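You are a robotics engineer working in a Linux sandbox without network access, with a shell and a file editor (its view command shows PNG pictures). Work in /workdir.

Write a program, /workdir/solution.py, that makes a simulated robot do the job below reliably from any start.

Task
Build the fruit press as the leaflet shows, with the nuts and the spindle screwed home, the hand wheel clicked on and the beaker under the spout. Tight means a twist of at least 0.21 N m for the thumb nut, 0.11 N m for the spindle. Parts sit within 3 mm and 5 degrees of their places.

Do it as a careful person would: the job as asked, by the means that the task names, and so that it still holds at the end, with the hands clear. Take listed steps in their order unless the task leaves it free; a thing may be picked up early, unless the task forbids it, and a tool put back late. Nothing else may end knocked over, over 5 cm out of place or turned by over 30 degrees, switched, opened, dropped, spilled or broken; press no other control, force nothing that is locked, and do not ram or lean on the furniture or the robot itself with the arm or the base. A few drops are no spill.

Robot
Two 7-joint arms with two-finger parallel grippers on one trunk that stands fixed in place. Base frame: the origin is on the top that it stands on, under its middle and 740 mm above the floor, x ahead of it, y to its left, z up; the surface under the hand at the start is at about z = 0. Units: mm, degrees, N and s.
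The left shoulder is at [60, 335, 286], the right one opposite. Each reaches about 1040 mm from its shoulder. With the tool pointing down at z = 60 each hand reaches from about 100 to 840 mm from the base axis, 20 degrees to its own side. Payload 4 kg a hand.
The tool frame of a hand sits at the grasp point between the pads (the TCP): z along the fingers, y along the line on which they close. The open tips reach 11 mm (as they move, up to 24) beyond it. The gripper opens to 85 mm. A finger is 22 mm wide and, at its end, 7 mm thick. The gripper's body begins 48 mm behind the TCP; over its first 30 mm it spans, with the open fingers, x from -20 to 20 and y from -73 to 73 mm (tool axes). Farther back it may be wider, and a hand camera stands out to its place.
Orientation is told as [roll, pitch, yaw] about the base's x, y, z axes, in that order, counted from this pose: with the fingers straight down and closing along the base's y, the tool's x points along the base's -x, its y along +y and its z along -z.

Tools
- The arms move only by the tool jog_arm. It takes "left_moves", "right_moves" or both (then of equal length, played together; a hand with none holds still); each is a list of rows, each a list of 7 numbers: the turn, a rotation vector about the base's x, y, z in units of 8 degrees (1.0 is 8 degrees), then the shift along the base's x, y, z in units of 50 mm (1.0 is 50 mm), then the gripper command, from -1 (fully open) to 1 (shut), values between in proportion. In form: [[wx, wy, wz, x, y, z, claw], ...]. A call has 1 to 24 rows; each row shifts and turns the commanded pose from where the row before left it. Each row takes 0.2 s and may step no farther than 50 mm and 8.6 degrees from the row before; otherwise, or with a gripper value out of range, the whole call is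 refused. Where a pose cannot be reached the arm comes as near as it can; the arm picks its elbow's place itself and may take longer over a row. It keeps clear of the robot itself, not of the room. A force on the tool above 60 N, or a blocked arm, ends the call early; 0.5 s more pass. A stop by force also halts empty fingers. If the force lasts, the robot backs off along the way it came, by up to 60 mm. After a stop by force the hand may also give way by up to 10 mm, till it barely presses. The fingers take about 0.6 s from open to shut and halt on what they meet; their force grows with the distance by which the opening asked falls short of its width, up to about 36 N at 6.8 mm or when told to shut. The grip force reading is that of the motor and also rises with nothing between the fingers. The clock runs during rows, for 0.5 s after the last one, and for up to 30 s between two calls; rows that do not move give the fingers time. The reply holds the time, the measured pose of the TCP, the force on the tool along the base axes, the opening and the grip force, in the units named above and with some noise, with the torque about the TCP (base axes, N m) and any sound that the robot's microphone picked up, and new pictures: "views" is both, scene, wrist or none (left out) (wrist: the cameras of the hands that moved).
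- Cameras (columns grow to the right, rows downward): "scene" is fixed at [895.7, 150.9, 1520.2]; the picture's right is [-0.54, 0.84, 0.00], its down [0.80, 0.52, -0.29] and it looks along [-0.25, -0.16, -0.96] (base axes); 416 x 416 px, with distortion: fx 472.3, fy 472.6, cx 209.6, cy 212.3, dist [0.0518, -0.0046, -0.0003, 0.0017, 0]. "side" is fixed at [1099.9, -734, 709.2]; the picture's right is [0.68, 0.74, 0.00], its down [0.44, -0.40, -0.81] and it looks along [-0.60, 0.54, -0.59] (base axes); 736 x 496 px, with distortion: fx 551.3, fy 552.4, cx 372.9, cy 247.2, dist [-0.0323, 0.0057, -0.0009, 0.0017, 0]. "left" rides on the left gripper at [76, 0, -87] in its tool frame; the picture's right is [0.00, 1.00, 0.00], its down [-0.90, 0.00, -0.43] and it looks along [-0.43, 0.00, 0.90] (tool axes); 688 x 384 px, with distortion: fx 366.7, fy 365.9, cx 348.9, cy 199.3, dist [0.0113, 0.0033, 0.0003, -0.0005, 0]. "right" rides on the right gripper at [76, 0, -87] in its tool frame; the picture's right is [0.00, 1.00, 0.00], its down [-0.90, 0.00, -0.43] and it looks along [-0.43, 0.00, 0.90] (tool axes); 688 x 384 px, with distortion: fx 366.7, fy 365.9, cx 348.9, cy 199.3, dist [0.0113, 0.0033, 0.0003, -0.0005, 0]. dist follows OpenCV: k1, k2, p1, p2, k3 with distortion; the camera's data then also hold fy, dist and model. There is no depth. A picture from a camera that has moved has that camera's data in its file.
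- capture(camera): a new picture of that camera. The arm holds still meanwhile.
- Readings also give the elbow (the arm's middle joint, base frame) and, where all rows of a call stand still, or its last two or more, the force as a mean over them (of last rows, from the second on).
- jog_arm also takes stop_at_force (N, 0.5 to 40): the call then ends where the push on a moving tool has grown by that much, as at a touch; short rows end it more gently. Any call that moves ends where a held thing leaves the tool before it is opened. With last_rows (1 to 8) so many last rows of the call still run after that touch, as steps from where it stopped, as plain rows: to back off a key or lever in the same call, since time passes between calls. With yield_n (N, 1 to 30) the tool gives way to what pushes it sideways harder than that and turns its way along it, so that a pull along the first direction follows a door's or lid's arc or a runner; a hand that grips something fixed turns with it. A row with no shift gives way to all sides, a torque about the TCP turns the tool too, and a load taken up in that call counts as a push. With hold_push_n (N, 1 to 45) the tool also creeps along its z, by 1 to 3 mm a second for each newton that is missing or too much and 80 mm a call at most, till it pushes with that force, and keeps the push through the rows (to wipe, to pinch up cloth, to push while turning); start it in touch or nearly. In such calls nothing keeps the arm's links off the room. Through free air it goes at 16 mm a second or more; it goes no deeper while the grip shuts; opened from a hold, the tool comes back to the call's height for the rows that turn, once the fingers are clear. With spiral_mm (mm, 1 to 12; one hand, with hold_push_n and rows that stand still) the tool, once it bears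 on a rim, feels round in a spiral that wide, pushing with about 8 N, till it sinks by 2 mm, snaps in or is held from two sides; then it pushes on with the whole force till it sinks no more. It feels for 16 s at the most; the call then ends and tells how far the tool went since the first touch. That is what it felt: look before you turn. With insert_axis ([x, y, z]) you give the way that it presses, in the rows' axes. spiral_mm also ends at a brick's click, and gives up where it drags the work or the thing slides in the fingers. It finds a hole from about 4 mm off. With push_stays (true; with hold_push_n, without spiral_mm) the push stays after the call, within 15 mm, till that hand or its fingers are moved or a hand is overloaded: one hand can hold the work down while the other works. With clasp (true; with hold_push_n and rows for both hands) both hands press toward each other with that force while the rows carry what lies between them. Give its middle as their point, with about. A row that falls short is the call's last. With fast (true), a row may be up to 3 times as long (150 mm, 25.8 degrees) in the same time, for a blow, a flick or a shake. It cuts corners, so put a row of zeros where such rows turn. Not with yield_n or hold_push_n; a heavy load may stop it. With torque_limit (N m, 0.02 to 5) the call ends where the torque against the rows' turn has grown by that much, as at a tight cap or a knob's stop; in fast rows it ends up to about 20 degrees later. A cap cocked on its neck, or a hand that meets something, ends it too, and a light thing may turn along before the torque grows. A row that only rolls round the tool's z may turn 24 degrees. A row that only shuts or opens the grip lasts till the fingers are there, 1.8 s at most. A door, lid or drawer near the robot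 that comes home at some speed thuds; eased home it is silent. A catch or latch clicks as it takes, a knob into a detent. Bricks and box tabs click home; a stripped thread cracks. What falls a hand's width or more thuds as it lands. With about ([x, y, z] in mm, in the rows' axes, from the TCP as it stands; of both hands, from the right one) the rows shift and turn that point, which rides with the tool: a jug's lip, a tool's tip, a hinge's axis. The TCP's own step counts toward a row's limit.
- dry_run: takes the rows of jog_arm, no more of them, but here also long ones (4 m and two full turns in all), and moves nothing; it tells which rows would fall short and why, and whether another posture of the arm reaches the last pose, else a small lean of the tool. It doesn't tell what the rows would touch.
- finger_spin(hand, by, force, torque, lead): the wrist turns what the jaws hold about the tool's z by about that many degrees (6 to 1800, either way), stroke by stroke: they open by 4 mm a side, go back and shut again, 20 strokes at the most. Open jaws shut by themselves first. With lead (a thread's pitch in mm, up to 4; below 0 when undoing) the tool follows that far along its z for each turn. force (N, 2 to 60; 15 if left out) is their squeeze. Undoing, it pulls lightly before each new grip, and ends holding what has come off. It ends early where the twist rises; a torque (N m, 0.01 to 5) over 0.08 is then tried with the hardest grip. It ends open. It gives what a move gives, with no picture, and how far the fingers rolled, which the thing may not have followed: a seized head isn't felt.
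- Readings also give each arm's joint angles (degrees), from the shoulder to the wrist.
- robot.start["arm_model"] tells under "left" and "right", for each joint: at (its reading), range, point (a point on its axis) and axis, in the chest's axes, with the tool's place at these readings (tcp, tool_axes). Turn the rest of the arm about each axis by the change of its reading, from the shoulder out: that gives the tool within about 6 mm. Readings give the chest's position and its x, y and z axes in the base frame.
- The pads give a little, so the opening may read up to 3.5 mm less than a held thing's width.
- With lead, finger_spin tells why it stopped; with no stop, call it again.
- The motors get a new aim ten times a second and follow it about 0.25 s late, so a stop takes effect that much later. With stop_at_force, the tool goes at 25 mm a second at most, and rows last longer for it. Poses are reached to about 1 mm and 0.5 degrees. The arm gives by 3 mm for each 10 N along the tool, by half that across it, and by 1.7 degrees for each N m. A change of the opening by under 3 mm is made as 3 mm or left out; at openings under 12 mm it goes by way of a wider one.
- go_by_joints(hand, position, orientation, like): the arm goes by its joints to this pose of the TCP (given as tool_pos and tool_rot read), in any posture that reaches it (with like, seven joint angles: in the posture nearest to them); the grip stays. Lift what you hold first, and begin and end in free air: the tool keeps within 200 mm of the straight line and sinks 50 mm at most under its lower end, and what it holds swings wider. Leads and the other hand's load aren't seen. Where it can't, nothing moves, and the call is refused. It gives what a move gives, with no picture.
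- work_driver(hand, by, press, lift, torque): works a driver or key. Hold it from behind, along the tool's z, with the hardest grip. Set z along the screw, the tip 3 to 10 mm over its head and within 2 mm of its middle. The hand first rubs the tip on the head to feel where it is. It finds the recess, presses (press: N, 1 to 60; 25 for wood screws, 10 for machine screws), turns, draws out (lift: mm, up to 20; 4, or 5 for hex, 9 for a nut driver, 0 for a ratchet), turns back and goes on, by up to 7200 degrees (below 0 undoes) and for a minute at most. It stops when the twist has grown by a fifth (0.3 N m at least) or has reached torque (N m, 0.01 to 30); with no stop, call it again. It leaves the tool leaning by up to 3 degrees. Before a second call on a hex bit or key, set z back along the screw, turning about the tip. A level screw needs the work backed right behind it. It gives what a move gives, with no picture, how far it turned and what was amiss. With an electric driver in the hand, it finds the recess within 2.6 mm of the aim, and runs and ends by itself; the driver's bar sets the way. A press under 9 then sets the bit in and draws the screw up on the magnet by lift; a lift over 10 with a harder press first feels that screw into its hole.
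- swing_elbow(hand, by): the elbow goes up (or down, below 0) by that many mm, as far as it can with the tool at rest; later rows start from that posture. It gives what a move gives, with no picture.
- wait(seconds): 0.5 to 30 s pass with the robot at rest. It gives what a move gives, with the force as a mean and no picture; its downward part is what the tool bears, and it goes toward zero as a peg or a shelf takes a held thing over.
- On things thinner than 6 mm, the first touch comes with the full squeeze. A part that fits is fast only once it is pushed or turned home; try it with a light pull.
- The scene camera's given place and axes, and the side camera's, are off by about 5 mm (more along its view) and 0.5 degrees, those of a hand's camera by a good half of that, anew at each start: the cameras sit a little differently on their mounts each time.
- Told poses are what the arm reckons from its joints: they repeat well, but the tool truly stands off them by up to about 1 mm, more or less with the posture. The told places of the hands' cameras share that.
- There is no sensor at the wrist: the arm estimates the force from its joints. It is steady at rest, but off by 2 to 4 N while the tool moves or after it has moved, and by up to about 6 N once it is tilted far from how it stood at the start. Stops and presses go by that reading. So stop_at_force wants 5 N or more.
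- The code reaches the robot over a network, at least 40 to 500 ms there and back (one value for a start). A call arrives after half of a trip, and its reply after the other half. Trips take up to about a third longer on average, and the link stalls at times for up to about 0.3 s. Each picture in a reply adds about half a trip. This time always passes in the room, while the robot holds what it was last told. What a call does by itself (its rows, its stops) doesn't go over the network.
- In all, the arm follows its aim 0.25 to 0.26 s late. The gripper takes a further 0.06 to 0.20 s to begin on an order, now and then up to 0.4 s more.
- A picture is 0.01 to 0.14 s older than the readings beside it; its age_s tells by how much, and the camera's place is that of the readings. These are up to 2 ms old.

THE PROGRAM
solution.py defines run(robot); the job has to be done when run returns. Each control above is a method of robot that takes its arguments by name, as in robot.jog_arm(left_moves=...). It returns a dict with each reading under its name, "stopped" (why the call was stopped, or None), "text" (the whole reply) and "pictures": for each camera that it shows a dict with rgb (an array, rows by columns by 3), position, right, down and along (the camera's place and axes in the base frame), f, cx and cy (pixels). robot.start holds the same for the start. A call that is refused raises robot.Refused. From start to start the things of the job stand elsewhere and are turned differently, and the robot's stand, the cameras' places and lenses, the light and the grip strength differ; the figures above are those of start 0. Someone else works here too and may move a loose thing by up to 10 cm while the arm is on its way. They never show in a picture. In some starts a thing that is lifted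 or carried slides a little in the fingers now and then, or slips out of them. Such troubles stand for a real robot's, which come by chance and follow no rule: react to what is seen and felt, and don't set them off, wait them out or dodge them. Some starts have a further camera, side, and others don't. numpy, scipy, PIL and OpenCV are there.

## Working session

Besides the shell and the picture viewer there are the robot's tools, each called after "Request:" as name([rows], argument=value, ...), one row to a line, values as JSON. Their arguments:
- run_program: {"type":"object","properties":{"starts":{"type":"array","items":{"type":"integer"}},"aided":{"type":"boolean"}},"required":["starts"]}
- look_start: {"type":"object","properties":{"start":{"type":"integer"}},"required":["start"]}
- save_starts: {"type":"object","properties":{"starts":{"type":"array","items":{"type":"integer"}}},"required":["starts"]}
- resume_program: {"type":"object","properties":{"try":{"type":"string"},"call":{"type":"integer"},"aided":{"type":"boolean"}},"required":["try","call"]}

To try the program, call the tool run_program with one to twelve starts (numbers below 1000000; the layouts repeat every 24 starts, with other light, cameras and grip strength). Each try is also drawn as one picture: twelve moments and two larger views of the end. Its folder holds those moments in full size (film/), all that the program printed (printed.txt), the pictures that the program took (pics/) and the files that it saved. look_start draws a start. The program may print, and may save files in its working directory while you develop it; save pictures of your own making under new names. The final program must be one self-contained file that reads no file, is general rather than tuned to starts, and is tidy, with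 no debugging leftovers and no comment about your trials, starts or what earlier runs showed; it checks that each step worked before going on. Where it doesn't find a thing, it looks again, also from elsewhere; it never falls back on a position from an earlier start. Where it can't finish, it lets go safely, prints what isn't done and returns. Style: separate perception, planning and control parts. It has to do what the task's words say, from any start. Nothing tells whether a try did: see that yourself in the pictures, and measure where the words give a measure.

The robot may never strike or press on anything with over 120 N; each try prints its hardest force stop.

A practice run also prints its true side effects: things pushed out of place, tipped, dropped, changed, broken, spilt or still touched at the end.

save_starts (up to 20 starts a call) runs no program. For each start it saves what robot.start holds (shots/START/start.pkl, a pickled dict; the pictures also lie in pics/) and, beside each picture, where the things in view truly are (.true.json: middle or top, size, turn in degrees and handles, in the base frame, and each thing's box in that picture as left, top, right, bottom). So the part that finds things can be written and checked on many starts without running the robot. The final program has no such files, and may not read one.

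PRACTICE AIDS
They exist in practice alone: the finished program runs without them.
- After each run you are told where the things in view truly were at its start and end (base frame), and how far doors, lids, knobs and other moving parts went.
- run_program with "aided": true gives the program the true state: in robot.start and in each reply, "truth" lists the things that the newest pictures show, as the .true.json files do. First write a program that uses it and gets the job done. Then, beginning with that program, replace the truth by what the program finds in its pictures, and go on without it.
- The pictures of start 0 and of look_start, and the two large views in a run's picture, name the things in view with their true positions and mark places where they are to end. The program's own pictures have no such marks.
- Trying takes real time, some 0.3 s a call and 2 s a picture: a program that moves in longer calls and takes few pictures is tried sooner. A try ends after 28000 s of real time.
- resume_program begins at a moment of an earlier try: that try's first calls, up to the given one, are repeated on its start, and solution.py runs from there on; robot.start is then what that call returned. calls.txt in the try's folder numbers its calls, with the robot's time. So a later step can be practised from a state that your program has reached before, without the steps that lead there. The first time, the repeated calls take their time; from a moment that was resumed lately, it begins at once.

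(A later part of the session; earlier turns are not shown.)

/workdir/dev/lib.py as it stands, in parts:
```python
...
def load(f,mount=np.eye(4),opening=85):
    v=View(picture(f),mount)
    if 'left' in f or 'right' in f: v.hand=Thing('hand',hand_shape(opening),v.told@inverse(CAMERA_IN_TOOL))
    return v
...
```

View /workdir/runs/018_start96/film.png

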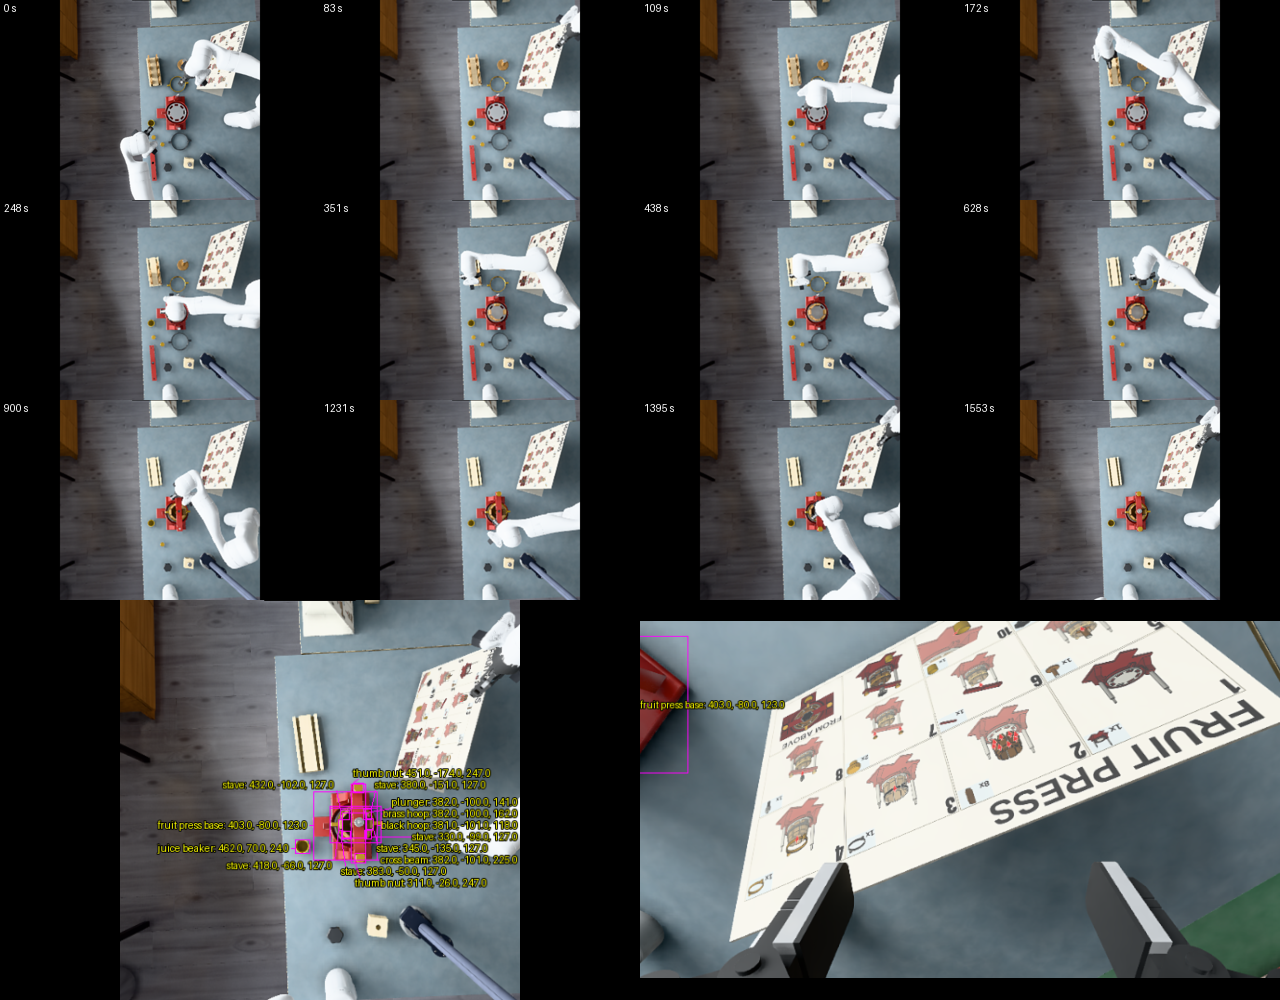

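```bash
cd /workdir/dev; for r in 013_start24 014_start24 015_start48 016_start72; do echo $r; grep -a "PLAN wheel\|PLAN spindle\|built\|Not fitted" /workdir/runs/$r/log.txt | head; done; n=$(grep -an "PLAN wheel" /workdir/runs/015_start48/log.txt | head -1 | cut -d: -f1); sed -n "$((n-3)),$((n+14))p" /workdir/runs/015_start48/log.txt | grep -av fit# | cut -c1-220; cat hooks.py; cat build.py; cat ed.py
```

```text
013_start24
014_start24
015_start48
016_start72
## Not fitted: spindle, wheel, beaker.
# ---- development hooks
import pickle, base64, traceback, time as _time
np.set_printoptions(suppress=True, precision=1, linewidth=200)
RESUME = None
STOP_AFTER = 99
_log = open('log.txt', 'w'); _n = [0]; _records = []; _print = print; _truth = {}; _last = {}; _hunts = []; _said = [0]
def log(*a):
    _print(*a, file=_log); _log.flush()
def print(*a):
    log('##', *a)
    if str(a[0]).startswith(('Trying', 'Not', 'The', 'Giving')):
        _said[0] += 1
        if _said[0] < 12 or not str(a[0]).startswith('Trying'): _print(_n[0], str(a[0])[:130])
def _note_truth(r):
    T = r.get('truth') or []
    _truth[_n[0]] = T
    for t in T:
        key = (t['name'], tuple(t['centre']), t.get('yaw'), t.get('tilt'))
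        if not any(k[0] == key[0] and np.abs(np.subtract(k[1], key[1])).max() <= 1 and abs((k[3] or 0) - (key[3] or 0)) <= 1 and abs(k[2] - key[2]) <= 2 for k in _last):
            if _n[0]: log('   TRUE', t['name'], t['centre'], 'yaw', t.get('yaw'), 'tilt', t.get('tilt'))
            _last[key] = 1
_call = Link.call
def _hook_call(self, control, **kw):
    r = _call(self, control, **kw); _n[0] += 1
    side = kw.get('hand') or ('left' if 'left_moves' in kw else 'right' if 'right_moves' in kw else None)
    opt = {k: v for k, v in kw.items() if not k.endswith('moves') and k != 'hand'}
    if side:
        rows = kw.get(side + '_moves', [])
        extra = [l for l in r['text'].splitlines() if not l.startswith(('left_', 'right_', 'time_s', 'chest', 'truth', 'stopped')) and 'joints allow' not in l]
        stop = (r['stopped'] or '').split(';')[0].replace('the force on the tool changed by as much as was asked', 'force').replace('stopped in row ', 'STOP').replace(f' ({side} hand)', '')
        log(f"{_n[0]} t{r['time_s']:.0f} {side[0]} {control[:3]}{len(rows)} {opt or ''} p{r[side+'_tool_pos']} r{r[side+'_tool_rot']} F{r[side+'_contact_force']} w{r[side+'_grip_width']}", stop, ' | '.join(extra)[:300], 'J', *np.round(r[side+'_joint angles']).astype(int))
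    else: log(_n[0], control, opt)
    if r.get('pictures'): _note_truth(r)
    return r
Link.call = _hook_call
_vinit = View.__init__
def _hook_view(self, picture, *a, **k):
    _vinit(self, picture, *a, **k); self.number = _n[0]
View.__init__ = _hook_view
_names = {id(v): k for k, v in list(globals().items()) if isinstance(v, Shape)}
def _pack(t): return (t.name, _names.get(id(t.shape)), t.pose.copy())
def _packv(views): return [(v.number, v.told, v.pose, None if v.hand is None else (v.hand.pose, 2 * v.hand.shape.solids[-3].rings[0, 0, 1])) for v in views]
_fit = fit; _quiet = [0]
def fit(views, things, others, frame, spread, *a, **k):
    r = _fit(views, things, others, frame, spread, *a, **k)
    if _quiet[0]: return r
    d = inverse(frame) @ r.motion @ frame
    rv = Rotation.from_matrix(d[:3, :3]).as_rotvec(degrees=True)
    P = r.motion @ things[0].pose
    log(f"   fit#{len(_records)} v{views[0].number} {things[0].name}x{len(things)} sup {r.support:.2f} ext {r.extent:.0f} d{d[:3,3]} {rv} -> {P[:3,3]} {heading(P):.1f} mid{moved(P, things[0].shape.middle)}")
    _records.append(dict(views=_packv(views), things=[_pack(t) for t in things], others=[_pack(t) for t in others], frame=frame, spread=spread, motion=r.motion.copy(), support=r.support))
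    return r
_hunt = hunt
def hunt(views, part, colours, known, place, guesses):
    _quiet[0] = 1; r = _hunt(views, part, colours, known, place, guesses); _quiet[0] = 0
    _hunts.append(dict(views=_packv(views), part=_pack(part), colours=colours.astype(np.float16), known=[_pack(t) for t in known], place=np.array(place), guesses=guesses, result=r))
    log(f'   hunt#{len(_hunts) - 1}'); return r
_cal = calibrate
def calibrate(*a):
    r = _cal(*a)
    if r: log('   MOUNT', np.round(r[0][:3, 3], 2).tolist(), np.round(Rotation.from_matrix(r[0][:3, :3]).as_rotvec(degrees=True), 2).tolist(), np.round(r[1][:2, 3], 2).tolist())
    return r
_lose = Scene.lose
def _hook_lose(self, t): log('   LOSE', t.name, t.middle); _lose(self, t)
Scene.lose = _hook_lose
def _state(job):
    S = job.scene; T = S.things; ix = {t: i for i, t in enumerate(T)}; h = job.handling if job.busy else None; A = job.lookout.arms
    return dict(things=[(t.name, t.pose.copy(), ix.get(t.host), t.lift, t.lost, t.sought, t.built and STEPS.index(t.built)) for t in T],
                fixtures=[t.pose for t in S.fixtures], ground=np.array(S.ground, np.float16),
                colours={k: [c[::max(1, len(c) // 150)].astype(np.uint8) for c in v] for k, v in S.colours.items()},
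                active=A.index(job.lookout.active) if job.lookout.active else None,
                arms=[(a.camera.mount, a.asked, a.yaw, a.aim.copy(), None if a.load is None else a.load.pose.copy(), list(a.limb.shunned)) for a in A],
                handling=h and (A.index(h.arm), ix[h.part], dict(vars(h.grasp)), ix.get(h.plan.host), dict(vars(h.seat)), h.plan.pick, h.placed))
def _restore(job, s):
    S = job.scene; T = S.things; A = job.lookout.arms
    for t, (n, p, h, l, lost, sought, b) in zip(T, s['things']):
        t.pose, t.host, t.lift, t.lost, t.sought, t.built = p, None if h is None else T[h], l, lost, sought, None if b is None else STEPS[b]
    S.fixtures = [Thing('leaflet', LEAFLET, p) for p in s['fixtures']]; S.ground = list(s['ground'].astype(float))
    S.colours.update({k: [c.astype(np.float32) for c in v] for k, v in s['colours'].items()})
    job.lookout.active = None if s['active'] is None else A[s['active']]
    if s['handling']:
        a, p, g, h, seat, pick, placed = s['handling']
        job.handling = Handling(A[a], S, Transfer(0, A[a].limb, T[p], Grasp(**g), None if h is None else T[h], Seat(**seat), pick))
        job.handling.under_way, job.handling.placed = True, placed
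    for a, (m, k, y, aim, load, sh) in zip(A, s['arms']):
        a.camera.mount, a.asked, a.yaw, a.aim, a.limb.shunned = m, k, y, aim, sh
        if load is not None: a.load = job.handling.part.at(load)
_states = {}; _job = []
def _save(): pickle.dump(dict(records=_records, states=_states, truth=_truth, hunts=_hunts), open('dump.pkl', 'wb'))
_advance = Job.advance
def _hook_advance(self):
    _states.setdefault(_n[0], _state(self)); _save()
    done = len(STEPS) - len(self.scene.open_steps()); m = self.scene.missing()
    log(f'==== step {done} {self.scene.open_steps()[0].name}', 'EMPTY' if self.busy else f'SEARCH {m.name} {m.sought}' if m else 'TRANSFER', f'at call {_n[0]} cpu {_time.process_time():.0f}')
    if done >= STOP_AFTER: raise SystemExit
    return _advance(self)
Job.advance = _hook_advance
def run(robot):
    job = Job(robot); t = _time.time(); _note_truth(robot.start); _job.append(job)
    log('wall', _time.strftime('%H:%M:%S'), 'cameras', list(robot.start.get('pictures', {})))
    if RESUME:
        _n[0] = RESUME[0]; _restore(job, pickle.loads(base64.b64decode(RESUME[1]))); Lookout.begin = lambda self: None
    try: job.run()
    except SystemExit: pass
    except Exception: log(traceback.format_exc()); _print(traceback.format_exc()[-400:])
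    _print('built', len(STEPS) - len(job.scene.open_steps()), 'calls', _n[0], 'real', round(_time.time() - t), 'cpu', round(_time.process_time()))
    log('wall', _time.strftime('%H:%M:%S'))
    _states.setdefault(_n[0], _state(job)); _save()
"""build.py [final] [stop=N] [resume=RUN:CALL] [extra.py ...]"""
import glob,sys,pickle,base64
parts=[open(f).read().rstrip('\n') for f in sorted(glob.glob('/workdir/dev/src/[0-9]*.py'))]
if 'final' not in sys.argv:
    parts.append(open('/workdir/dev/hooks.py').read())
    for a in sys.argv[1:]:
        if a.startswith('stop='): parts.append('STOP_AFTER='+a[5:])
        elif a.startswith('resume='):
            r,c=a[7:].split(':'); s=pickle.load(open(glob.glob(f'/workdir/runs/{r}*/dump.pkl')[0],'rb'))['states'][int(c)]
            parts.append('RESUME=(%s,%r)'%(c,base64.b64encode(pickle.dumps(s))))
        else: parts.append(open(a).read())
open('/workdir/solution.py','w').write('\n\n\n'.join(parts)+'\n')
compile(open('/workdir/solution.py').read(),'s','exec')
def sub(path, old, new, count=1):
    path = {'G':'10_geometry','K':'20_kit','P':'30_perception','L':'40_planning','C':'50_control','J':'60_job'}.get(path, path)
    path = f'/workdir/dev/src/{path}.py' if path[0].isdigit() else path
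    s = open(path).read()
    assert s.count(old) >= 1, (path, old)
    open(path, 'w').write(s.replace(old, new, count))sed: invalid option -- '3'
Usage: sed [OPTION]... {script-only-if-no-other-script} [input-file]...

  -n, --quiet, --silent
                 suppress automatic printing of pattern space
      --debug
                 annotate program execution
  -e script, --expression=script
                 add the script to the commands to be executed
  -f script-file, --file=script-file
                 add the contents of script-file to the commands to be executed
  --follow-symlinks
                 follow symlinks when processing in place
  -i[SUFFIX], --in-place[=SUFFIX]
                 edit files in place (makes backup if SUFFIX supplied)
  -l N, --line-length=N
                 specify the desired line-wrap length for the 'l' command
  --posix
                 disable all GNU extensions.
  -E, -r, --regexp-extended
                 use extended regular expressions in the script
                 (for portability use POSIX -E).
  -s, --separate
                 consider files as separate rather than as a single,
                 continuous long stream.
      --sandbox
                 operate in sandbox mode (disable e/r/w commands).
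  -u, --unbuffered
                 load minimal amounts of data from the input files and flush
                 the output buffers more often
  -z, --null-data
                 separate lines by NUL characters
      --help     display this help and exit
      --version  output version information and exit

If no -e, --expression, -f, or --file option is given, then the first
non-option argument is taken as the sed script to interpret.  All
remaining arguments are names of input files; if no input files are
specified, then the standard input is read.

GNU sed home page: <https://www.gnu.org/software/sed/>.
General help using GNU software: <https://www.gnu.org/gethelp/>.
```

```bash
cd /workdir/dev; python3 - <<'E'
import pickle
s=pickle.load(open('/workdir/shots/0/start.pkl','rb'))
import pprint; pprint.pprint(s['arm_model'],width=200)
E
grep -ah "go_\|swi" /workdir/runs/01[4-8]*/log.txt | cut -c1-330 | head -20; cat fake.py
```

```text
{'left': {'at': [1.48, 23.5, -39.3, 87.65, 15.13, 74.36, 137.51],
          'axis': [[0.0, 0.0, -1.0], [0.0259, 0.9997, 0.0], [0.3986, -0.0103, 0.9171], [0.6006, 0.7586, -0.2526], [0.7088, -0.6514, -0.2708], [0.6764, 0.7366, -0.0014], [-0.0018, -0.0002, -1.0]],
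          'point': [[60.0, 330.0, -128.3], [60.1, 335.4, 0.0], [144.2, 339.6, 193.0], [224.2, 332.6, 387.5], [368.1, 192.0, 332.7], [443.1, 122.8, 304.0], [442.6, 122.7, 136.5]],
          'range': [[-175.0, 175.0], [-126.0, 126.0], [-175.0, 175.0], [2.0, 145.0], [-175.0, 175.0], [-117.0, 117.0], [-175.0, 175.0]],
          'slides': [False, False, False, False, False, False, False],
          'tcp': [442.4, 122.6, -5.5],
          'tool_axes': [[-1.0, 0.0013, 0.0018], [0.0013, 1.0, -0.0002], [-0.0018, -0.0002, -1.0]]},
 'right': {'at': [-31.33, 31.37, -68.03, 86.32, 29.19, 81.95, 142.16],
           'axis': [[0.0, 0.0, 1.0], [0.52, 0.8541, 0.0], [-0.4447, 0.2707, -0.8538], [-0.4818, 0.7313, 0.4828], [-0.7821, -0.6074, 0.1396], [-0.6134, 0.7898, -0.0001], [-0.0004, -0.0002, 1.0]],
           'point': [[60.0, -330.0, -128.3], [57.2, -334.6, 0.0], [147.4, -397.0, 179.7], [237.9, -449.3, 362.4], [397.9, -318.0, 336.3], [480.6, -253.6, 321.6], [480.6, -253.4, 154.1]],
           'range': [[-175.0, 175.0], [-126.0, 126.0], [-175.0, 175.0], [2.0, 145.0], [-175.0, 175.0], [-117.0, 117.0], [-175.0, 175.0]],
           'slides': [False, False, False, False, False, False, False],
           'tcp': [480.6, -253.4, 12.1],
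           'tool_axes': [[-1.0, 0.0001, -0.0004], [0.0001, 1.0, 0.0002], [0.0004, 0.0002, -1.0]]}}
197 t637 r go_0 {'position': [390.2, -585.0, 380.0], 'orientation': [0.0, 0.0, 180.0], 'like': [0, 15, 0, 90, 0, 75, 0]} p[390.3, -585.3, 380.0] r[-0.3, 0.1, -179.8] F[0.2, -0.5, -2.6] w42.4   J -39 14 -1 76 0 89 38
501 t1925 l go_0 {'position': [390.0, 584.9, 380.0], 'orientation': [0.0, 0.0, 180.0], 'like': [0, 15, 0, 90, 0, 75, 0]} p[389.7, 585.2, 380.2] r[0.1, -0.1, -180.0] F[0.2, 0.3, 2.3] w61.2   J -39 14 -1 76 0 90 38
452 t1573 l go_0 {'position': [389.9, 584.8, 380.0], 'orientation': [0.0, 0.0, 180.0], 'like': [0, 15, 0, 90, 0, 75, 0]} p[390.4, 584.9, 379.8] r[0.0, -0.2, 179.7] F[0.9, 0.4, 0.8] w62.4   J -38 14 0 76 0 89 38
493 t1759 l go_0 {'position': [390.0, 584.9, 380.0], 'orientation': [0.0, 0.0, 180.0], 'like': [0, 15, 0, 90, 0, 75, 0]} p[389.8, 585.0, 380.1] r[-0.1, 0.2, -180.0] F[0.9, -1.0, 0.1] w62.0   J -38 14 0 77 0 89 38
559 t2483 l go_0 {'position': [390.0, 584.9, 380.0], 'orientation': [0.0, 0.0, 180.0], 'like': [0, 15, 0, 90, 0, 75, 0]} p[390.3, 584.8, 380.5] r[-0.1, 0.0, -180.0] F[0.0, -1.3, -0.5] w61.6   J -38 14 0 77 0 89 38
640 t3444 l go_0 {'position': [390.0, 584.9, 380.0], 'orientation': [0.0, 0.0, 180.0], 'like': [0, 15, 0, 90, 0, 75, 0]} p[389.4, 585.0, 380.4] r[0.2, 0.1, 180.0] F[1.0, -1.9, 2.2] w39.2   J -38 14 0 77 0 89 38
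661 t3540 l go_0 {'position': [390.0, 584.9, 380.0], 'orientation': [0.0, 0.0, 180.0], 'like': [0, 15, 0, 90, 0, 75, 0]} p[389.6, 585.6, 380.2] r[0.2, 0.1, -179.9] F[2.5, -1.2, 0.6] w40.0   J -36 14 3 77 -1 89 39
696 t3955 l go_0 {'position': [390.0, 584.9, 380.0], 'orientation': [0.0, 0.0, 180.0], 'like': [0, 15, 0, 90, 0, 75, 0]} p[390.1, 585.6, 380.3] r[0.2, 0.0, 179.9] F[0.1, -3.1, -0.8] w39.2   J -38 14 0 76 0 90 38
11 t49 r go_0 {'position': [390.1, -584.9, 380.0], 'orientation': [0.0, 0.0, 180.0], 'like': [0, 15, 0, 90, 0, 75, 0]} p[390.6, -584.8, 380.0] r[0.0, 0.0, -179.9] F[0.4, -2.0, -1.2] w85.0   J -36 14 3 77 -1 89 39
446 t1681 l go_0 {'position': [390.1, 584.9, 380.0], 'orientation': [0.0, 0.0, 180.0], 'like': [0, 15, 0, 90, 0, 75, 0]} p[389.5, 584.6, 380.3] r[0.1, 0.2, 179.8] F[-0.6, 1.5, -1.7] w62.4   J -38 14 0 77 0 89 38
386 t1019 l go_0 {'position': [390.2, 585.1, 380.0], 'orientation': [0.0, 0.0, 180.0], 'like': [0, 15, 0, 90, 0, 75, 0]} p[390.7, 585.1, 380.3] r[0.1, 0.1, 179.8] F[-2.5, -2.0, 0.8] w62.6   J -37 14 1 77 0 89 38
652 t2192 l go_0 {'position': [390.2, 585.1, 380.0], 'orientation': [0.0, 0.0, 180.0], 'like': [0, 15, 0, 90, 0, 75, 0]} p[390.0, 585.2, 379.9] r[0.1, 0.1, -179.9] F[0.1, -0.4, -0.3] w62.6   J -38 14 -1 77 0 89 38
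1001 t2675 r go_0 {'position': [390.0, -585.0, 380.0], 'orientation': [0.0, 0.0, 180.0], 'like': [0, 15, 0, 90, 0, 75, 0]} p[390.0, -584.7, 379.9] r[-0.1, -0.2, 179.7] F[0.5, 0.1, -3.1] w84.7   J -37 14 2 77 0 89 38
1042 t2841 l go_0 {'position': [390.0, 585.0, 380.0], 'orientation': [0.0, 0.0, 180.0], 'like': [0, 15, 0, 90, 0, 75, 0]} p[390.1, 584.8, 379.9] r[0.0, -0.1, 179.9] F[-0.6, -3.0, -0.1] w85.1   J -37 14 1 77 0 89 38
895 t2860 l go_0 {'position': [390.1, 584.9, 380.0], 'orientation': [0.0, 0.0, 180.0], 'like': [0, 15, 0, 90, 0, 75, 0]} p[390.5, 584.9, 380.1] r[-0.2, 0.1, 180.0] F[0.1, -2.1, -1.5] w61.2   J -38 14 -1 77 0 89 38
404 t1314 l go_0 {'position': [390.0, 584.9, 380.0], 'orientation': [0.0, 0.0, 180.0], 'like': [0, 15, 0, 90, 0, 75, 0]} p[389.9, 585.1, 379.9] r[0.0, -0.1, 180.0] F[2.2, -1.2, -1.2] w61.2   J -38 14 -1 77 0 89 38
451 t1979 l go_0 {'position': [390.0, 584.9, 380.0], 'orientation': [0.0, 0.0, 180.0], 'like': [0, 15, 0, 90, 0, 75, 0]} p[389.8, 584.5, 380.6] r[-0.1, 0.0, -179.9] F[2.4, 0.7, -0.7] w61.6   J -38 14 0 77 0 89 38
465 t2209 l go_0 {'position': [390.0, 584.9, 380.0], 'orientation': [0.0, 0.0, 180.0], 'like': [0, 15, 0, 90, 0, 75, 0]} p[390.0, 585.3, 380.0] r[0.0, -0.2, -179.9] F[2.1, 0.1, -0.6] w41.4   J -36 14 2 76 0 89 38
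5 t12 r swi0 {'by': 84.10896233125777} p[396.0, -426.6, 400.3] r[-0.2, 0.1, -0.2] F[0.3, -0.8, -0.9] w85.3  right hand out of reach, approached as far as the arm can: row 1 J 96 -20 88 86 20 94 174
10 t53 r go_0 {'position': [390.1, -585.1, 380.0], 'orientation': [0.0, 0.0, 180.0], 'like': [0, 15, 0, 90, 0, 75, 0]} p[390.0, -585.3, 380.0] r[-0.1, 0.0, 180.0] F[0.5, 0.1, 1.0] w85.3   J -37 14 2 77 0 89 38
"""kinematic stand-in for the robot: checks the planning with true poses, no pictures"""
from lib import *
import lib
class Fake:
    class Refused(Exception): pass
    def __init__(s,st):
        s.start=pickle.load(open(f'/workdir/shots/{st}/start.pkl','rb')); s.r=dict(s.start); s.t=0; s.calls=0; s.job=None; s.worst=[0,0,0]; s.r['text']='heard: snap'; s.low=999
    def jog_arm(s,left_moves=None,right_moves=None,**k):
        side='left' if left_moves else 'right'; rows=left_moves or right_moves; arm=s.job.lookout.arms[side=='right']; T=arm.tool; roll=-arm.sign*s.r[side+'_joint angles'][6]
        assert 1<=len(rows)<=24; stop=None; z0=T[2,3]; c=s.job.handling and s.job.handling.plan
        for r in rows:
            r=np.array(r); assert norm(r[:3])*8<=8.6 and norm(r[3:6])<=1
            p=T[:3,3]+r[3:6]*50; T=turn(*r[:3]*8)@T; T[:3,3]=p
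            if 'stop_at_force' in k and arm.asked==0 and not arm.load and r[5]<0 and len(rows)>8 and r is not None and T[2,3]<z0-40: stop='force'; break
            if 'stop_at_force' in k and arm.load and r[5]<0:
                d=(T@arm.load.pose)[2,3]-c.target(c.seat.thread)[2,3]
                if d<0: T[2,3]-=d; stop='force'; break
            sp,b,*_=arm.limb.posture(T); roll=roll+wrapped(arm.limb.stance(T)[5]-bearing(moved(T,[0,0,-309.5])-arm.limb.shoulder)-roll)
            if s.calls>8: s.worst=np.maximum(s.worst,[sp,b,abs(roll)])
        s.r[side+'_tool_pos']=list(T[:3,3]); s.r[side+'_tool_rot']=list(Rotation.from_matrix((T@turn(y=180))[:3,:3]).as_euler('xyz',degrees=True))
        s.r[side+'_joint angles']=[0]*6+[-arm.sign*roll]; s.r[side+'_grip_width']=max((1-rows[-1][6])*42.5,c.grasp.width if arm.asked<1 and c and (arm.load or not any(map(any,np.array(rows)[:,:6]))) else 0)
        s.t+=.2*len(rows)+.8; s.calls+=1; s.r['stopped']=stop; return s.r
    def finger_spin(s,by,**k): return {**s.r,'fingers rolled':by,'stopped':'twist' if by>500 else None}
    def swing_elbow(s,**k): return s.r
    def capture(s,**k): return dict(s.r,pictures=s.start['pictures'])
    def go_by_joints(s,hand,position,orientation,like):
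        s.r[hand+'_tool_pos']=position; s.r[hand+'_tool_rot']=orientation; s.r[hand+'_joint angles']=[0]*6+[20]; s.out.append('UNWIND'); return s.r
REAL=[(91,95,177,216),(540,601,635,578),(520,627,621,622),(530,602,658,603),(439,610,564,624),(446,599,575,615),(536,634,634,607),(460,600,550,590),(528,605,643,603),(491,633,610,638),(457,647,638,545),(539,618,592,506),(415,626,600,596),(498,629,614,631),(515,632,647,633),(505,660,643,559),(549,621,647,599),(508,632,618,613),(500,650,655,628)]
def setup(st):
    R=Fake(st); job=R.job=Job(R); T=truth_things(truth(f'/workdir/shots/{st}/pics')); R.out=out=[]
    B=[t for t in T if t.name=='base'][0].pose
    for n,sh,guess in(('wheel',WHEEL,(100,350)),('block',BLOCK,(-20,355))):
        for k in range(40):
            P=B@shift(guess[0]-8*k,guess[1]+3*k)
            if Obstacles(T).gap(sh,P)>20: break
        if st<len(REAL): P=shift(*REAL[st][2*(n=='wheel'):][:2])@turn(z=heading(B))
        T.append(Thing(n,sh,P))
    S=job.scene
    for t in S.things:
        if not t.host:
            m=next(x for x in T if x.name==t.name); T.remove(m); S.shove(t,m.pose); t.lost=False; S.ground+=list(moved(t.pose,t.shape.corners)[:,:2])
    LP=pickle.load(open(f'/workdir/tmp/leaf{st%2}.pkl','rb'))[st]; S.fixtures=[Thing('leaflet',LEAFLET,LP)] if LP is not None else []; Scene.track_leaflet=lambda *a:None
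    Arm.look=lambda a:type('V',(),dict(hand=Thing('h',None,a.tool),doubt=0))
    lib.fit=lambda *a:Fit(np.eye(4),1,100); Scene.find=lambda *a:None; Scene.find_leaflet=lambda *a:None; Scene.track=lambda *a:True; Scene.refine=lambda *a:True
    Scene.check=Scene.check_staves=lambda *a:[]
    def fake_hunt(self,views,part,place):
        out.append('hunt%d'%len(views)); part.lost=False; h=job.handling
        if h and h.part is part and h.placed and not h.plan.host:
            k=KINDS[part.name]; tilt=part.tilt
            for a,b in k.topples:
                if abs(abs(a)-tilt)<2:
                    ax=unit(np.cross(UP,part.pose[:3,2])); m=shift(*part.middle); part.pose=m@turn(*ax*(abs(b)-tilt))@inverse(m)@part.pose; part.pose=shift(z=-part.skin[:,2].min())@part.pose
    Scene.hunt=fake_hunt
    for n in KINDS:
        if KINDS[n].grasps: S.colours[n]=[1]
    lib.calibrate=lambda v,t,o:(out.append('cal%d:%s'%(len(v),t.name[:5])),(np.eye(4),t.pose))[1]
    def pr(*a):
        if a[0]=='PLAN':
            e=a[4]==32 and a[1]!='beam'
            out.append('%s%s%s%d'%(a[1][:2],a[2][0].upper(),'e' if e else '',round((a[5]-e)*15)) if a[6]=='base' else '[%s%s>%s w%g c%.1f]'%(a[1],a[2][0].upper(),a[6],a[4],a[3]))
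        elif a[0]=='DRAG': out.append('[DRAG%s]'%a[2][0].upper())
        elif a[0].startswith(('Try','Not','Giv')): out.append(a[0])
    lib.print=pr
    return R,job
def trial(st):
    R,job=setup(st); t=time.time(); job.run()
    print(st,' '.join(R.out).replace(' .','.'),'| calls',R.calls,'t',round(R.t),np.round(R.worst),'cpu',round(time.time()-t),flush=True)
if __name__=='__main__':
    for st in sys.argv[1:]: trial(int(st))
```

```bash
cd /workdir/dev; for r in 013_start24 014_start24 015_start48; do echo $r; cat /workdir/runs/$r/printed.txt | tail -5; grep -a "====" /workdir/runs/$r/log.txt | tail -5; done; cat src/30_perception.py | sed -n 520,765p
```

```text
013_start24
  File "solution.py", line 1590, in install
    raise Trouble(f"the {seat.name} could not be put in its place")
<run_path>.Trouble: the stave could not be put in its place

built 0 calls 119 real 1057 cpu 378
==== survey step 0  at call 39
==== survey step 0  at call 55
==== survey step 0  at call 71
==== survey step 0  at call 87
==== survey step 0  at call 103
014_start24
built 3 calls 277 real 1229 cpu 90
==== survey step 0  at call 7
015_start48
             ~~~~~~~~~~^~~~~~~~~~~~~~~~~~~~~~~~~~~~~~~~~~~~~~~
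  File "scipy/spatial/transform/_rotation.pyx", line 2684, in scipy.spatial.transform._rotation.Rotation.__mul__
ValueError: Expected equal number of rotations in both or a single rotation in either object, got 171 rotations in first and 300 rotations in second object.

built 12 calls 463 real 2949 cpu 487
==== step 11 beam EMPTY at call 417 cpu 438
==== step 11 beam SEARCH beam False at call 420 cpu 438
==== step 11 beam TRANSFER at call 429 cpu 473
==== step 12 nut TRANSFER at call 448 cpu 479
==== step 12 nut SEARCH nut False at call 453 cpu 480
        return poses


def free_fit(views, part, known, reach):
    """Fits a part in all its freedoms, within a few times `reach` of where it is thought to be."""
    sways = np.minimum(np.degrees(2.5 * reach / (part.shape.size.sum() - part.shape.size)), 3 * reach)
    sways[2] *= bool(KINDS[part.name].period)
    return fit(views, [part], known, part.pose @ shift(*part.shape.middle), (reach, reach, reach, *sways))


def hunt(views, part, colours, known, place, guesses):
    """The likeliest pose of a part that may lie anyhow round a place, with a merit that is positive if it is there."""
    shape, palette = part.shape, palette_of(colours)
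    volume = Volume([Clues(view, palette, known) for view in views], known, place)
    chance_support, need = (0.25, 12) if shape.solids[0].material == "steel" else (0.36, min(0.6 * shape.radius, 35))

    def fitted(pose, reach):
        found = free_fit(views, part.at(pose), known, reach)
        pose = found.motion @ pose
        skin = moved(pose, shape.skin)
        taken = any(np.mean(other.distance(skin) < 2) > 0.4 for other in known if other.shape is shape)
        return (found.support * (not taken) - volume.unrest(skin) - chance_support) * found.extent - need, pose

    poses = volume.poses(shape, 10)
    for tilt in KINDS[part.name].tilts:
        poses += volume.poses(shape, 3, shape.lying(tilt))
    top = max(merit for merit, _ in poses)
    starts = [pose for merit, pose in poses if merit >= min(0.3 * top, top)] + guesses
    _, pose = max((fitted(pose, 3) for pose in starts), key=lambda pair: pair[0])
    middle = shift(*moved(pose, shape.middle))
    starts = [shape.flipped(pose, axis) for axis in range(3)]
    starts += [middle @ turn(z=angle) @ inverse(middle) @ pose for angle in range(0, 360, 45 if shape.radius < 40 else 360)]
    return max((fitted(pose, 2) for pose in starts), key=lambda pair: pair[0])


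def calibrate(views, thing, others):
    """How a hand's camera really sits on its mount, and the pose of the thing that the views show."""
    mount, pose = np.eye(4), thing.pose
    for spread in ((6, 6, 4, 0.4, 0.4, 2), (1, 1, 1, 0.3, 0.3, 0.5)):
        placed = thing.at(pose)
        frame = centre_frame(placed)
        sightings = []
        for view in views:
            view.pose = view.told @ mount
            found = fit([view], [placed], others, frame, spread)
            if found.support > 0.4:
                sightings.append((view.told, inverse(view.pose) @ found.motion @ frame))
        if len(sightings) < 3:
            return None

        def placing(values):
            return frame @ nudge([values[6], values[7], 0, 0, 0, values[8]])

        def misfit(values):
            errors = [values[:6] / [3, 3, 3, 0.3, 0.3, 0.3], values[6:] / 20]
            for told, seen in sightings:
                offset, rotation = step_between(placing(values), told @ nudge(values[:6]) @ seen)
                errors += [offset / [0.35, 0.35, 0.7], rotation / [0.25, 0.25, 0.15]]
            return np.concatenate(errors)

        values = least_squares(misfit, np.zeros(9), loss="soft_l1", f_scale=2.0).x
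        mount, pose = nudge(values[:6]), placing(values) @ inverse(frame) @ pose
    for view in views:
        view.pose = view.told @ mount
    return mount, pose


class Scene:
    """What is known of the things on the table."""

    ON_TABLE = "base", "rack", "beam", "black hoop", "brass hoop", "plunger", "block", "beaker", "wheel", "nut", "nut"

    def __init__(self):
        self.things = [Thing(name, KINDS[name].shape, np.eye(4), lost=True) for name in self.ON_TABLE]
        self.things += [Thing(seat.name, KINDS[seat.name].shape, seat.pose, self.named(host), seat.hover)
                        for host, seats in HOLDERS.items() for seat in seats]
        self.base = self.named("base")
        self.fixtures = []
        self.colours = defaultdict(list)    # in which each kind of part has lately been seen
        self.ground = []                    # points at which things have stood, and so of the table

    def named(self, name):
        return next(thing for thing in self.things if thing.name == name)

    def lost_standing(self):
        """The lost things that can stand on the table by themselves."""
        return [thing for thing in self.things if thing.lost and thing.name in self.ON_TABLE]

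    def known(self, *without):
        return [thing for thing in self.things + self.fixtures
                if not thing.lost and not (thing.host and thing.host.lost) and thing not in without]

    def group(self, thing):
        """A thing and all that stands in it."""
        return [thing] + [rider for rider in self.things if rider.host is thing]

    def parts(self, *without):
        return [thing for thing in self.known(*self.fixtures, *without) if KINDS[thing.name].grasps]

    def open_steps(self):
        done = [thing.built for thing in self.things]
        return [seat for seat in STEPS if seat not in done]

    def holder_seats(self, part):
        return [(self.named(name), seat) for name, seats in HOLDERS.items() for seat in seats if seat.name == part.name]

    def touches_press(self, part):
        return any(thing.distance(part.skin).min() < 6 for thing in self.group(self.base) if thing is not part)

    def missing(self):
        """A lost thing that has not been looked for yet, or one without which the next step cannot be done."""
        name = self.open_steps()[0].name
        spares = [thing for thing in self.things if thing.name == name and not thing.built]
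        needed = [self.base] + ([] if set(spares) & set(self.known()) else [part.host or part for part in spares])
        return next((thing for thing in self.things if thing.lost and not thing.sought),
                    next((thing for thing in needed if thing.lost), None))

    def lose(self, thing):
        thing.host, thing.lift, thing.built, thing.lost, thing.sought = None, 30.0, None, True, False

    def shove(self, thing, motion):
        for member in self.group(thing):
            member.pose = motion @ member.pose

    def period(self, thing):
        return 360 if thing.fallen else KINDS[thing.name].period

    def note_colours(self, view, things):
        for part in {thing.name: thing for thing in things if KINDS[thing.name].grasps}.values():
            colours = colours_of(view, part, self.known(part))
            if len(colours) > 10:
                self.colours[part.name] = self.colours[part.name][-7:] + [colours]

    def track(self, view, thing, sway):
        """Places a thing on the table anew if the view shows it about where it was. Returns whether it does."""
        group = self.group(thing)
        slender = int(thing.shape.size[1] / thing.shape.size[0] / 3) * (not thing.fallen)
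        starts = [thing.pose @ shift(y=35 * step) @ inverse(thing.pose) for step in range(-slender, slender + 1)]
        fits = [slide_fit(view, carried(start, group), self.known(*group), sway, self.period(thing))
                for start in starts]
        found, start = max(zip(fits, starts), key=lambda pair: pair[0].weight)
        if found.support < {"steel": 0.25, "enamel": 0.33}.get(thing.shape.solids[0].material, 0.42) or found.extent < 15:
            return False
        self.shove(thing, found.motion @ start)
        self.note_colours(view, [thing])
        return True

    def refine(self, view, part, frame, spread, need, swings=(0,)):
        """Places one part anew, which may have swung about a frame's y. Returns whether the view shows it."""
        starts = [frame @ turn(y=swing) @ inverse(frame) @ part.pose for swing in swings]
        fits = [fit([view], [part.at(start)], self.known(part), frame, spread) for start in starts]
        best = np.argmax([(found.support - (0.3 if swing else 0.2)) * found.extent for found, swing in zip(fits, swings)])
        if fits[best].support < need:
            return False
        part.pose = fits[best].motion @ starts[best]
        self.note_colours(view, [part])
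        return True

    def face(self, views, thing):
        """Gives a thing that looks much the same from both ends a half turn, if the views speak for it."""
        group = self.group(thing)
        half_turn = thing.pose @ turn(z=180) @ inverse(thing.pose)
        both = [[slide_fit(view, carried(start, group), self.known(*group), 4, 360) for view in views]
                for start in (np.eye(4), half_turn)]
        ahead, behind = (sum(found.weight for found in fits) for fits in both)
        if behind > ahead:
            self.shove(thing, max(both[1], key=lambda found: found.weight).motion @ half_turn)

    def find(self, views, thing):
        """Looks all over the table for a lost thing that stands on it."""
        x, y = self.base.middle[:2]
        area = (150, 900, -700, 700) if self.base.lost else (x - 540, x + 540, y - 540, y + 540)
        upright = inverse(thing.pose)
        merit, motion = search(views, carried(upright, self.group(thing)), self.known(), area, KINDS[thing.name].period)
        print("find", thing.name, round(merit, 2), None if motion is None else motion[:2, 3].round())
        if merit > 0.5:
            self.shove(thing, motion @ upright)
            thing.lost = False
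            if self.period(thing) == 360:
                self.face(views, thing)
            self.ground += list(moved(thing.pose, thing.shape.corners)[:, :2])
            for view in views * (thing is not self.base):
                self.note_colours(view, self.group(thing))

    def find_leaflet(self, views):
        """Looks for the leaflet, which stands somewhere behind the press."""
        x, y, _ = moved(self.base.pose, [-190, -200, 0])
        leaflet = Thing("leaflet", LEAFLET, turn(z=heading(self.base.pose) - 35))
        merit, motion = search(views, [leaflet], [self.base], (x - 350, x + 350, y - 350, y + 350), 70)
        print("find leaflet", round(merit, 2), None if motion is None else (inverse(self.base.pose) @ motion)[:2, 3].round())
        if merit > 0.45:
            self.fixtures = carried(motion, [leaflet])

    def track_leaflet(self, views):
        for leaflet in self.fixtures:
            found = fit(views, [leaflet], self.known(leaflet), centre_frame(leaflet), (8, 8, 0, 0, 0, 1))
            if found.support > 0.45 and found.extent > 100:
                leaflet.pose = found.motion @ leaflet.pose

    def hunt(self, views, part, place):
        """Looks round a place for a lost thing; a part that has been seen before may lie anyhow."""
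        if not self.colours[part.name]:
            self.find(views, part)
            return
        steps = [seat for seat in self.open_steps() if seat.name == part.name == self.open_steps()[0].name]
        seats = [(self.base, seat) for seat in steps] + self.holder_seats(part)
        guesses = [part.pose] + [host.pose @ seat.pose for host, seat in seats]
        guesses = [pose for pose in guesses if norm(pose[:2, 3] - place[:2]) < 120]
        merit, pose = hunt(views, part, np.vstack(self.colours[part.name]), self.known(), place, guesses)
        print("hunt", part.name, round(merit), part.at(pose).middle.round(), round(part.at(pose).tilt))
        if merit < 0:
            return
        kind = KINDS[part.name]
        part.pose, part.lost = part.shape.flipped(pose, 0) if kind.reversible and pose[2, 2] < 0 else pose, False
        if 0 in kind.tilts and abs(part.pose[2, 3]) < 3.5 and np.radians(part.tilt) * part.shape.radius < 3:
            part.pose = centre_frame(part) @ shift(z=-part.middle[2])
        for seat in steps:
            home = self.base.pose @ seat.pose
            home = shift(z=np.clip(part.pose[2, 3] - home[2, 3], 0, seat.thread)) @ home
            if part.shape.unlike(part.pose, home) < 2.5:
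                part.pose, part.host, part.lift = home, self.base, seat.hover
                part.built = None if seat.thread or seat.clicks else seat

    def check(self, views, *but):
        """Takes all things for lost that the views should show where they were, and do not. Returns them."""
        gone = []
        for thing in self.known(*self.fixtures, *but):
            group = self.group(thing)
            showing = [view for view in views if Outline(view, group, self.known(*group), 1).weights.sum() > 15
                       and view.shows(moved(thing.pose, thing.shape.corners)).all()]
            showing.sort(key=lambda view: norm(view.pose[:3, 3] - thing.middle))
            if showing and not thing.host and not any(self.track(view, thing, 4) for view in showing):
                self.lose(thing)
                gone.append(thing)
        return gone

    def check_staves(self, views, *but):
        """Takes the staves for lost that no longer stand in their slots, unless a hoop holds them. Returns them."""
        gone = []
        for stave in self.known(*but):
            if stave.name == "stave" and stave.host and not self.named("black hoop").built:
                found = free_fit(views, stave, self.known(stave), 1)
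                if found.extent > 80 and (found.support < 0.42 or STAVE.unlike(found.motion @ stave.pose, stave.pose) > 5):
                    self.lose(stave)
                    gone.append(stave)
        return gone
```

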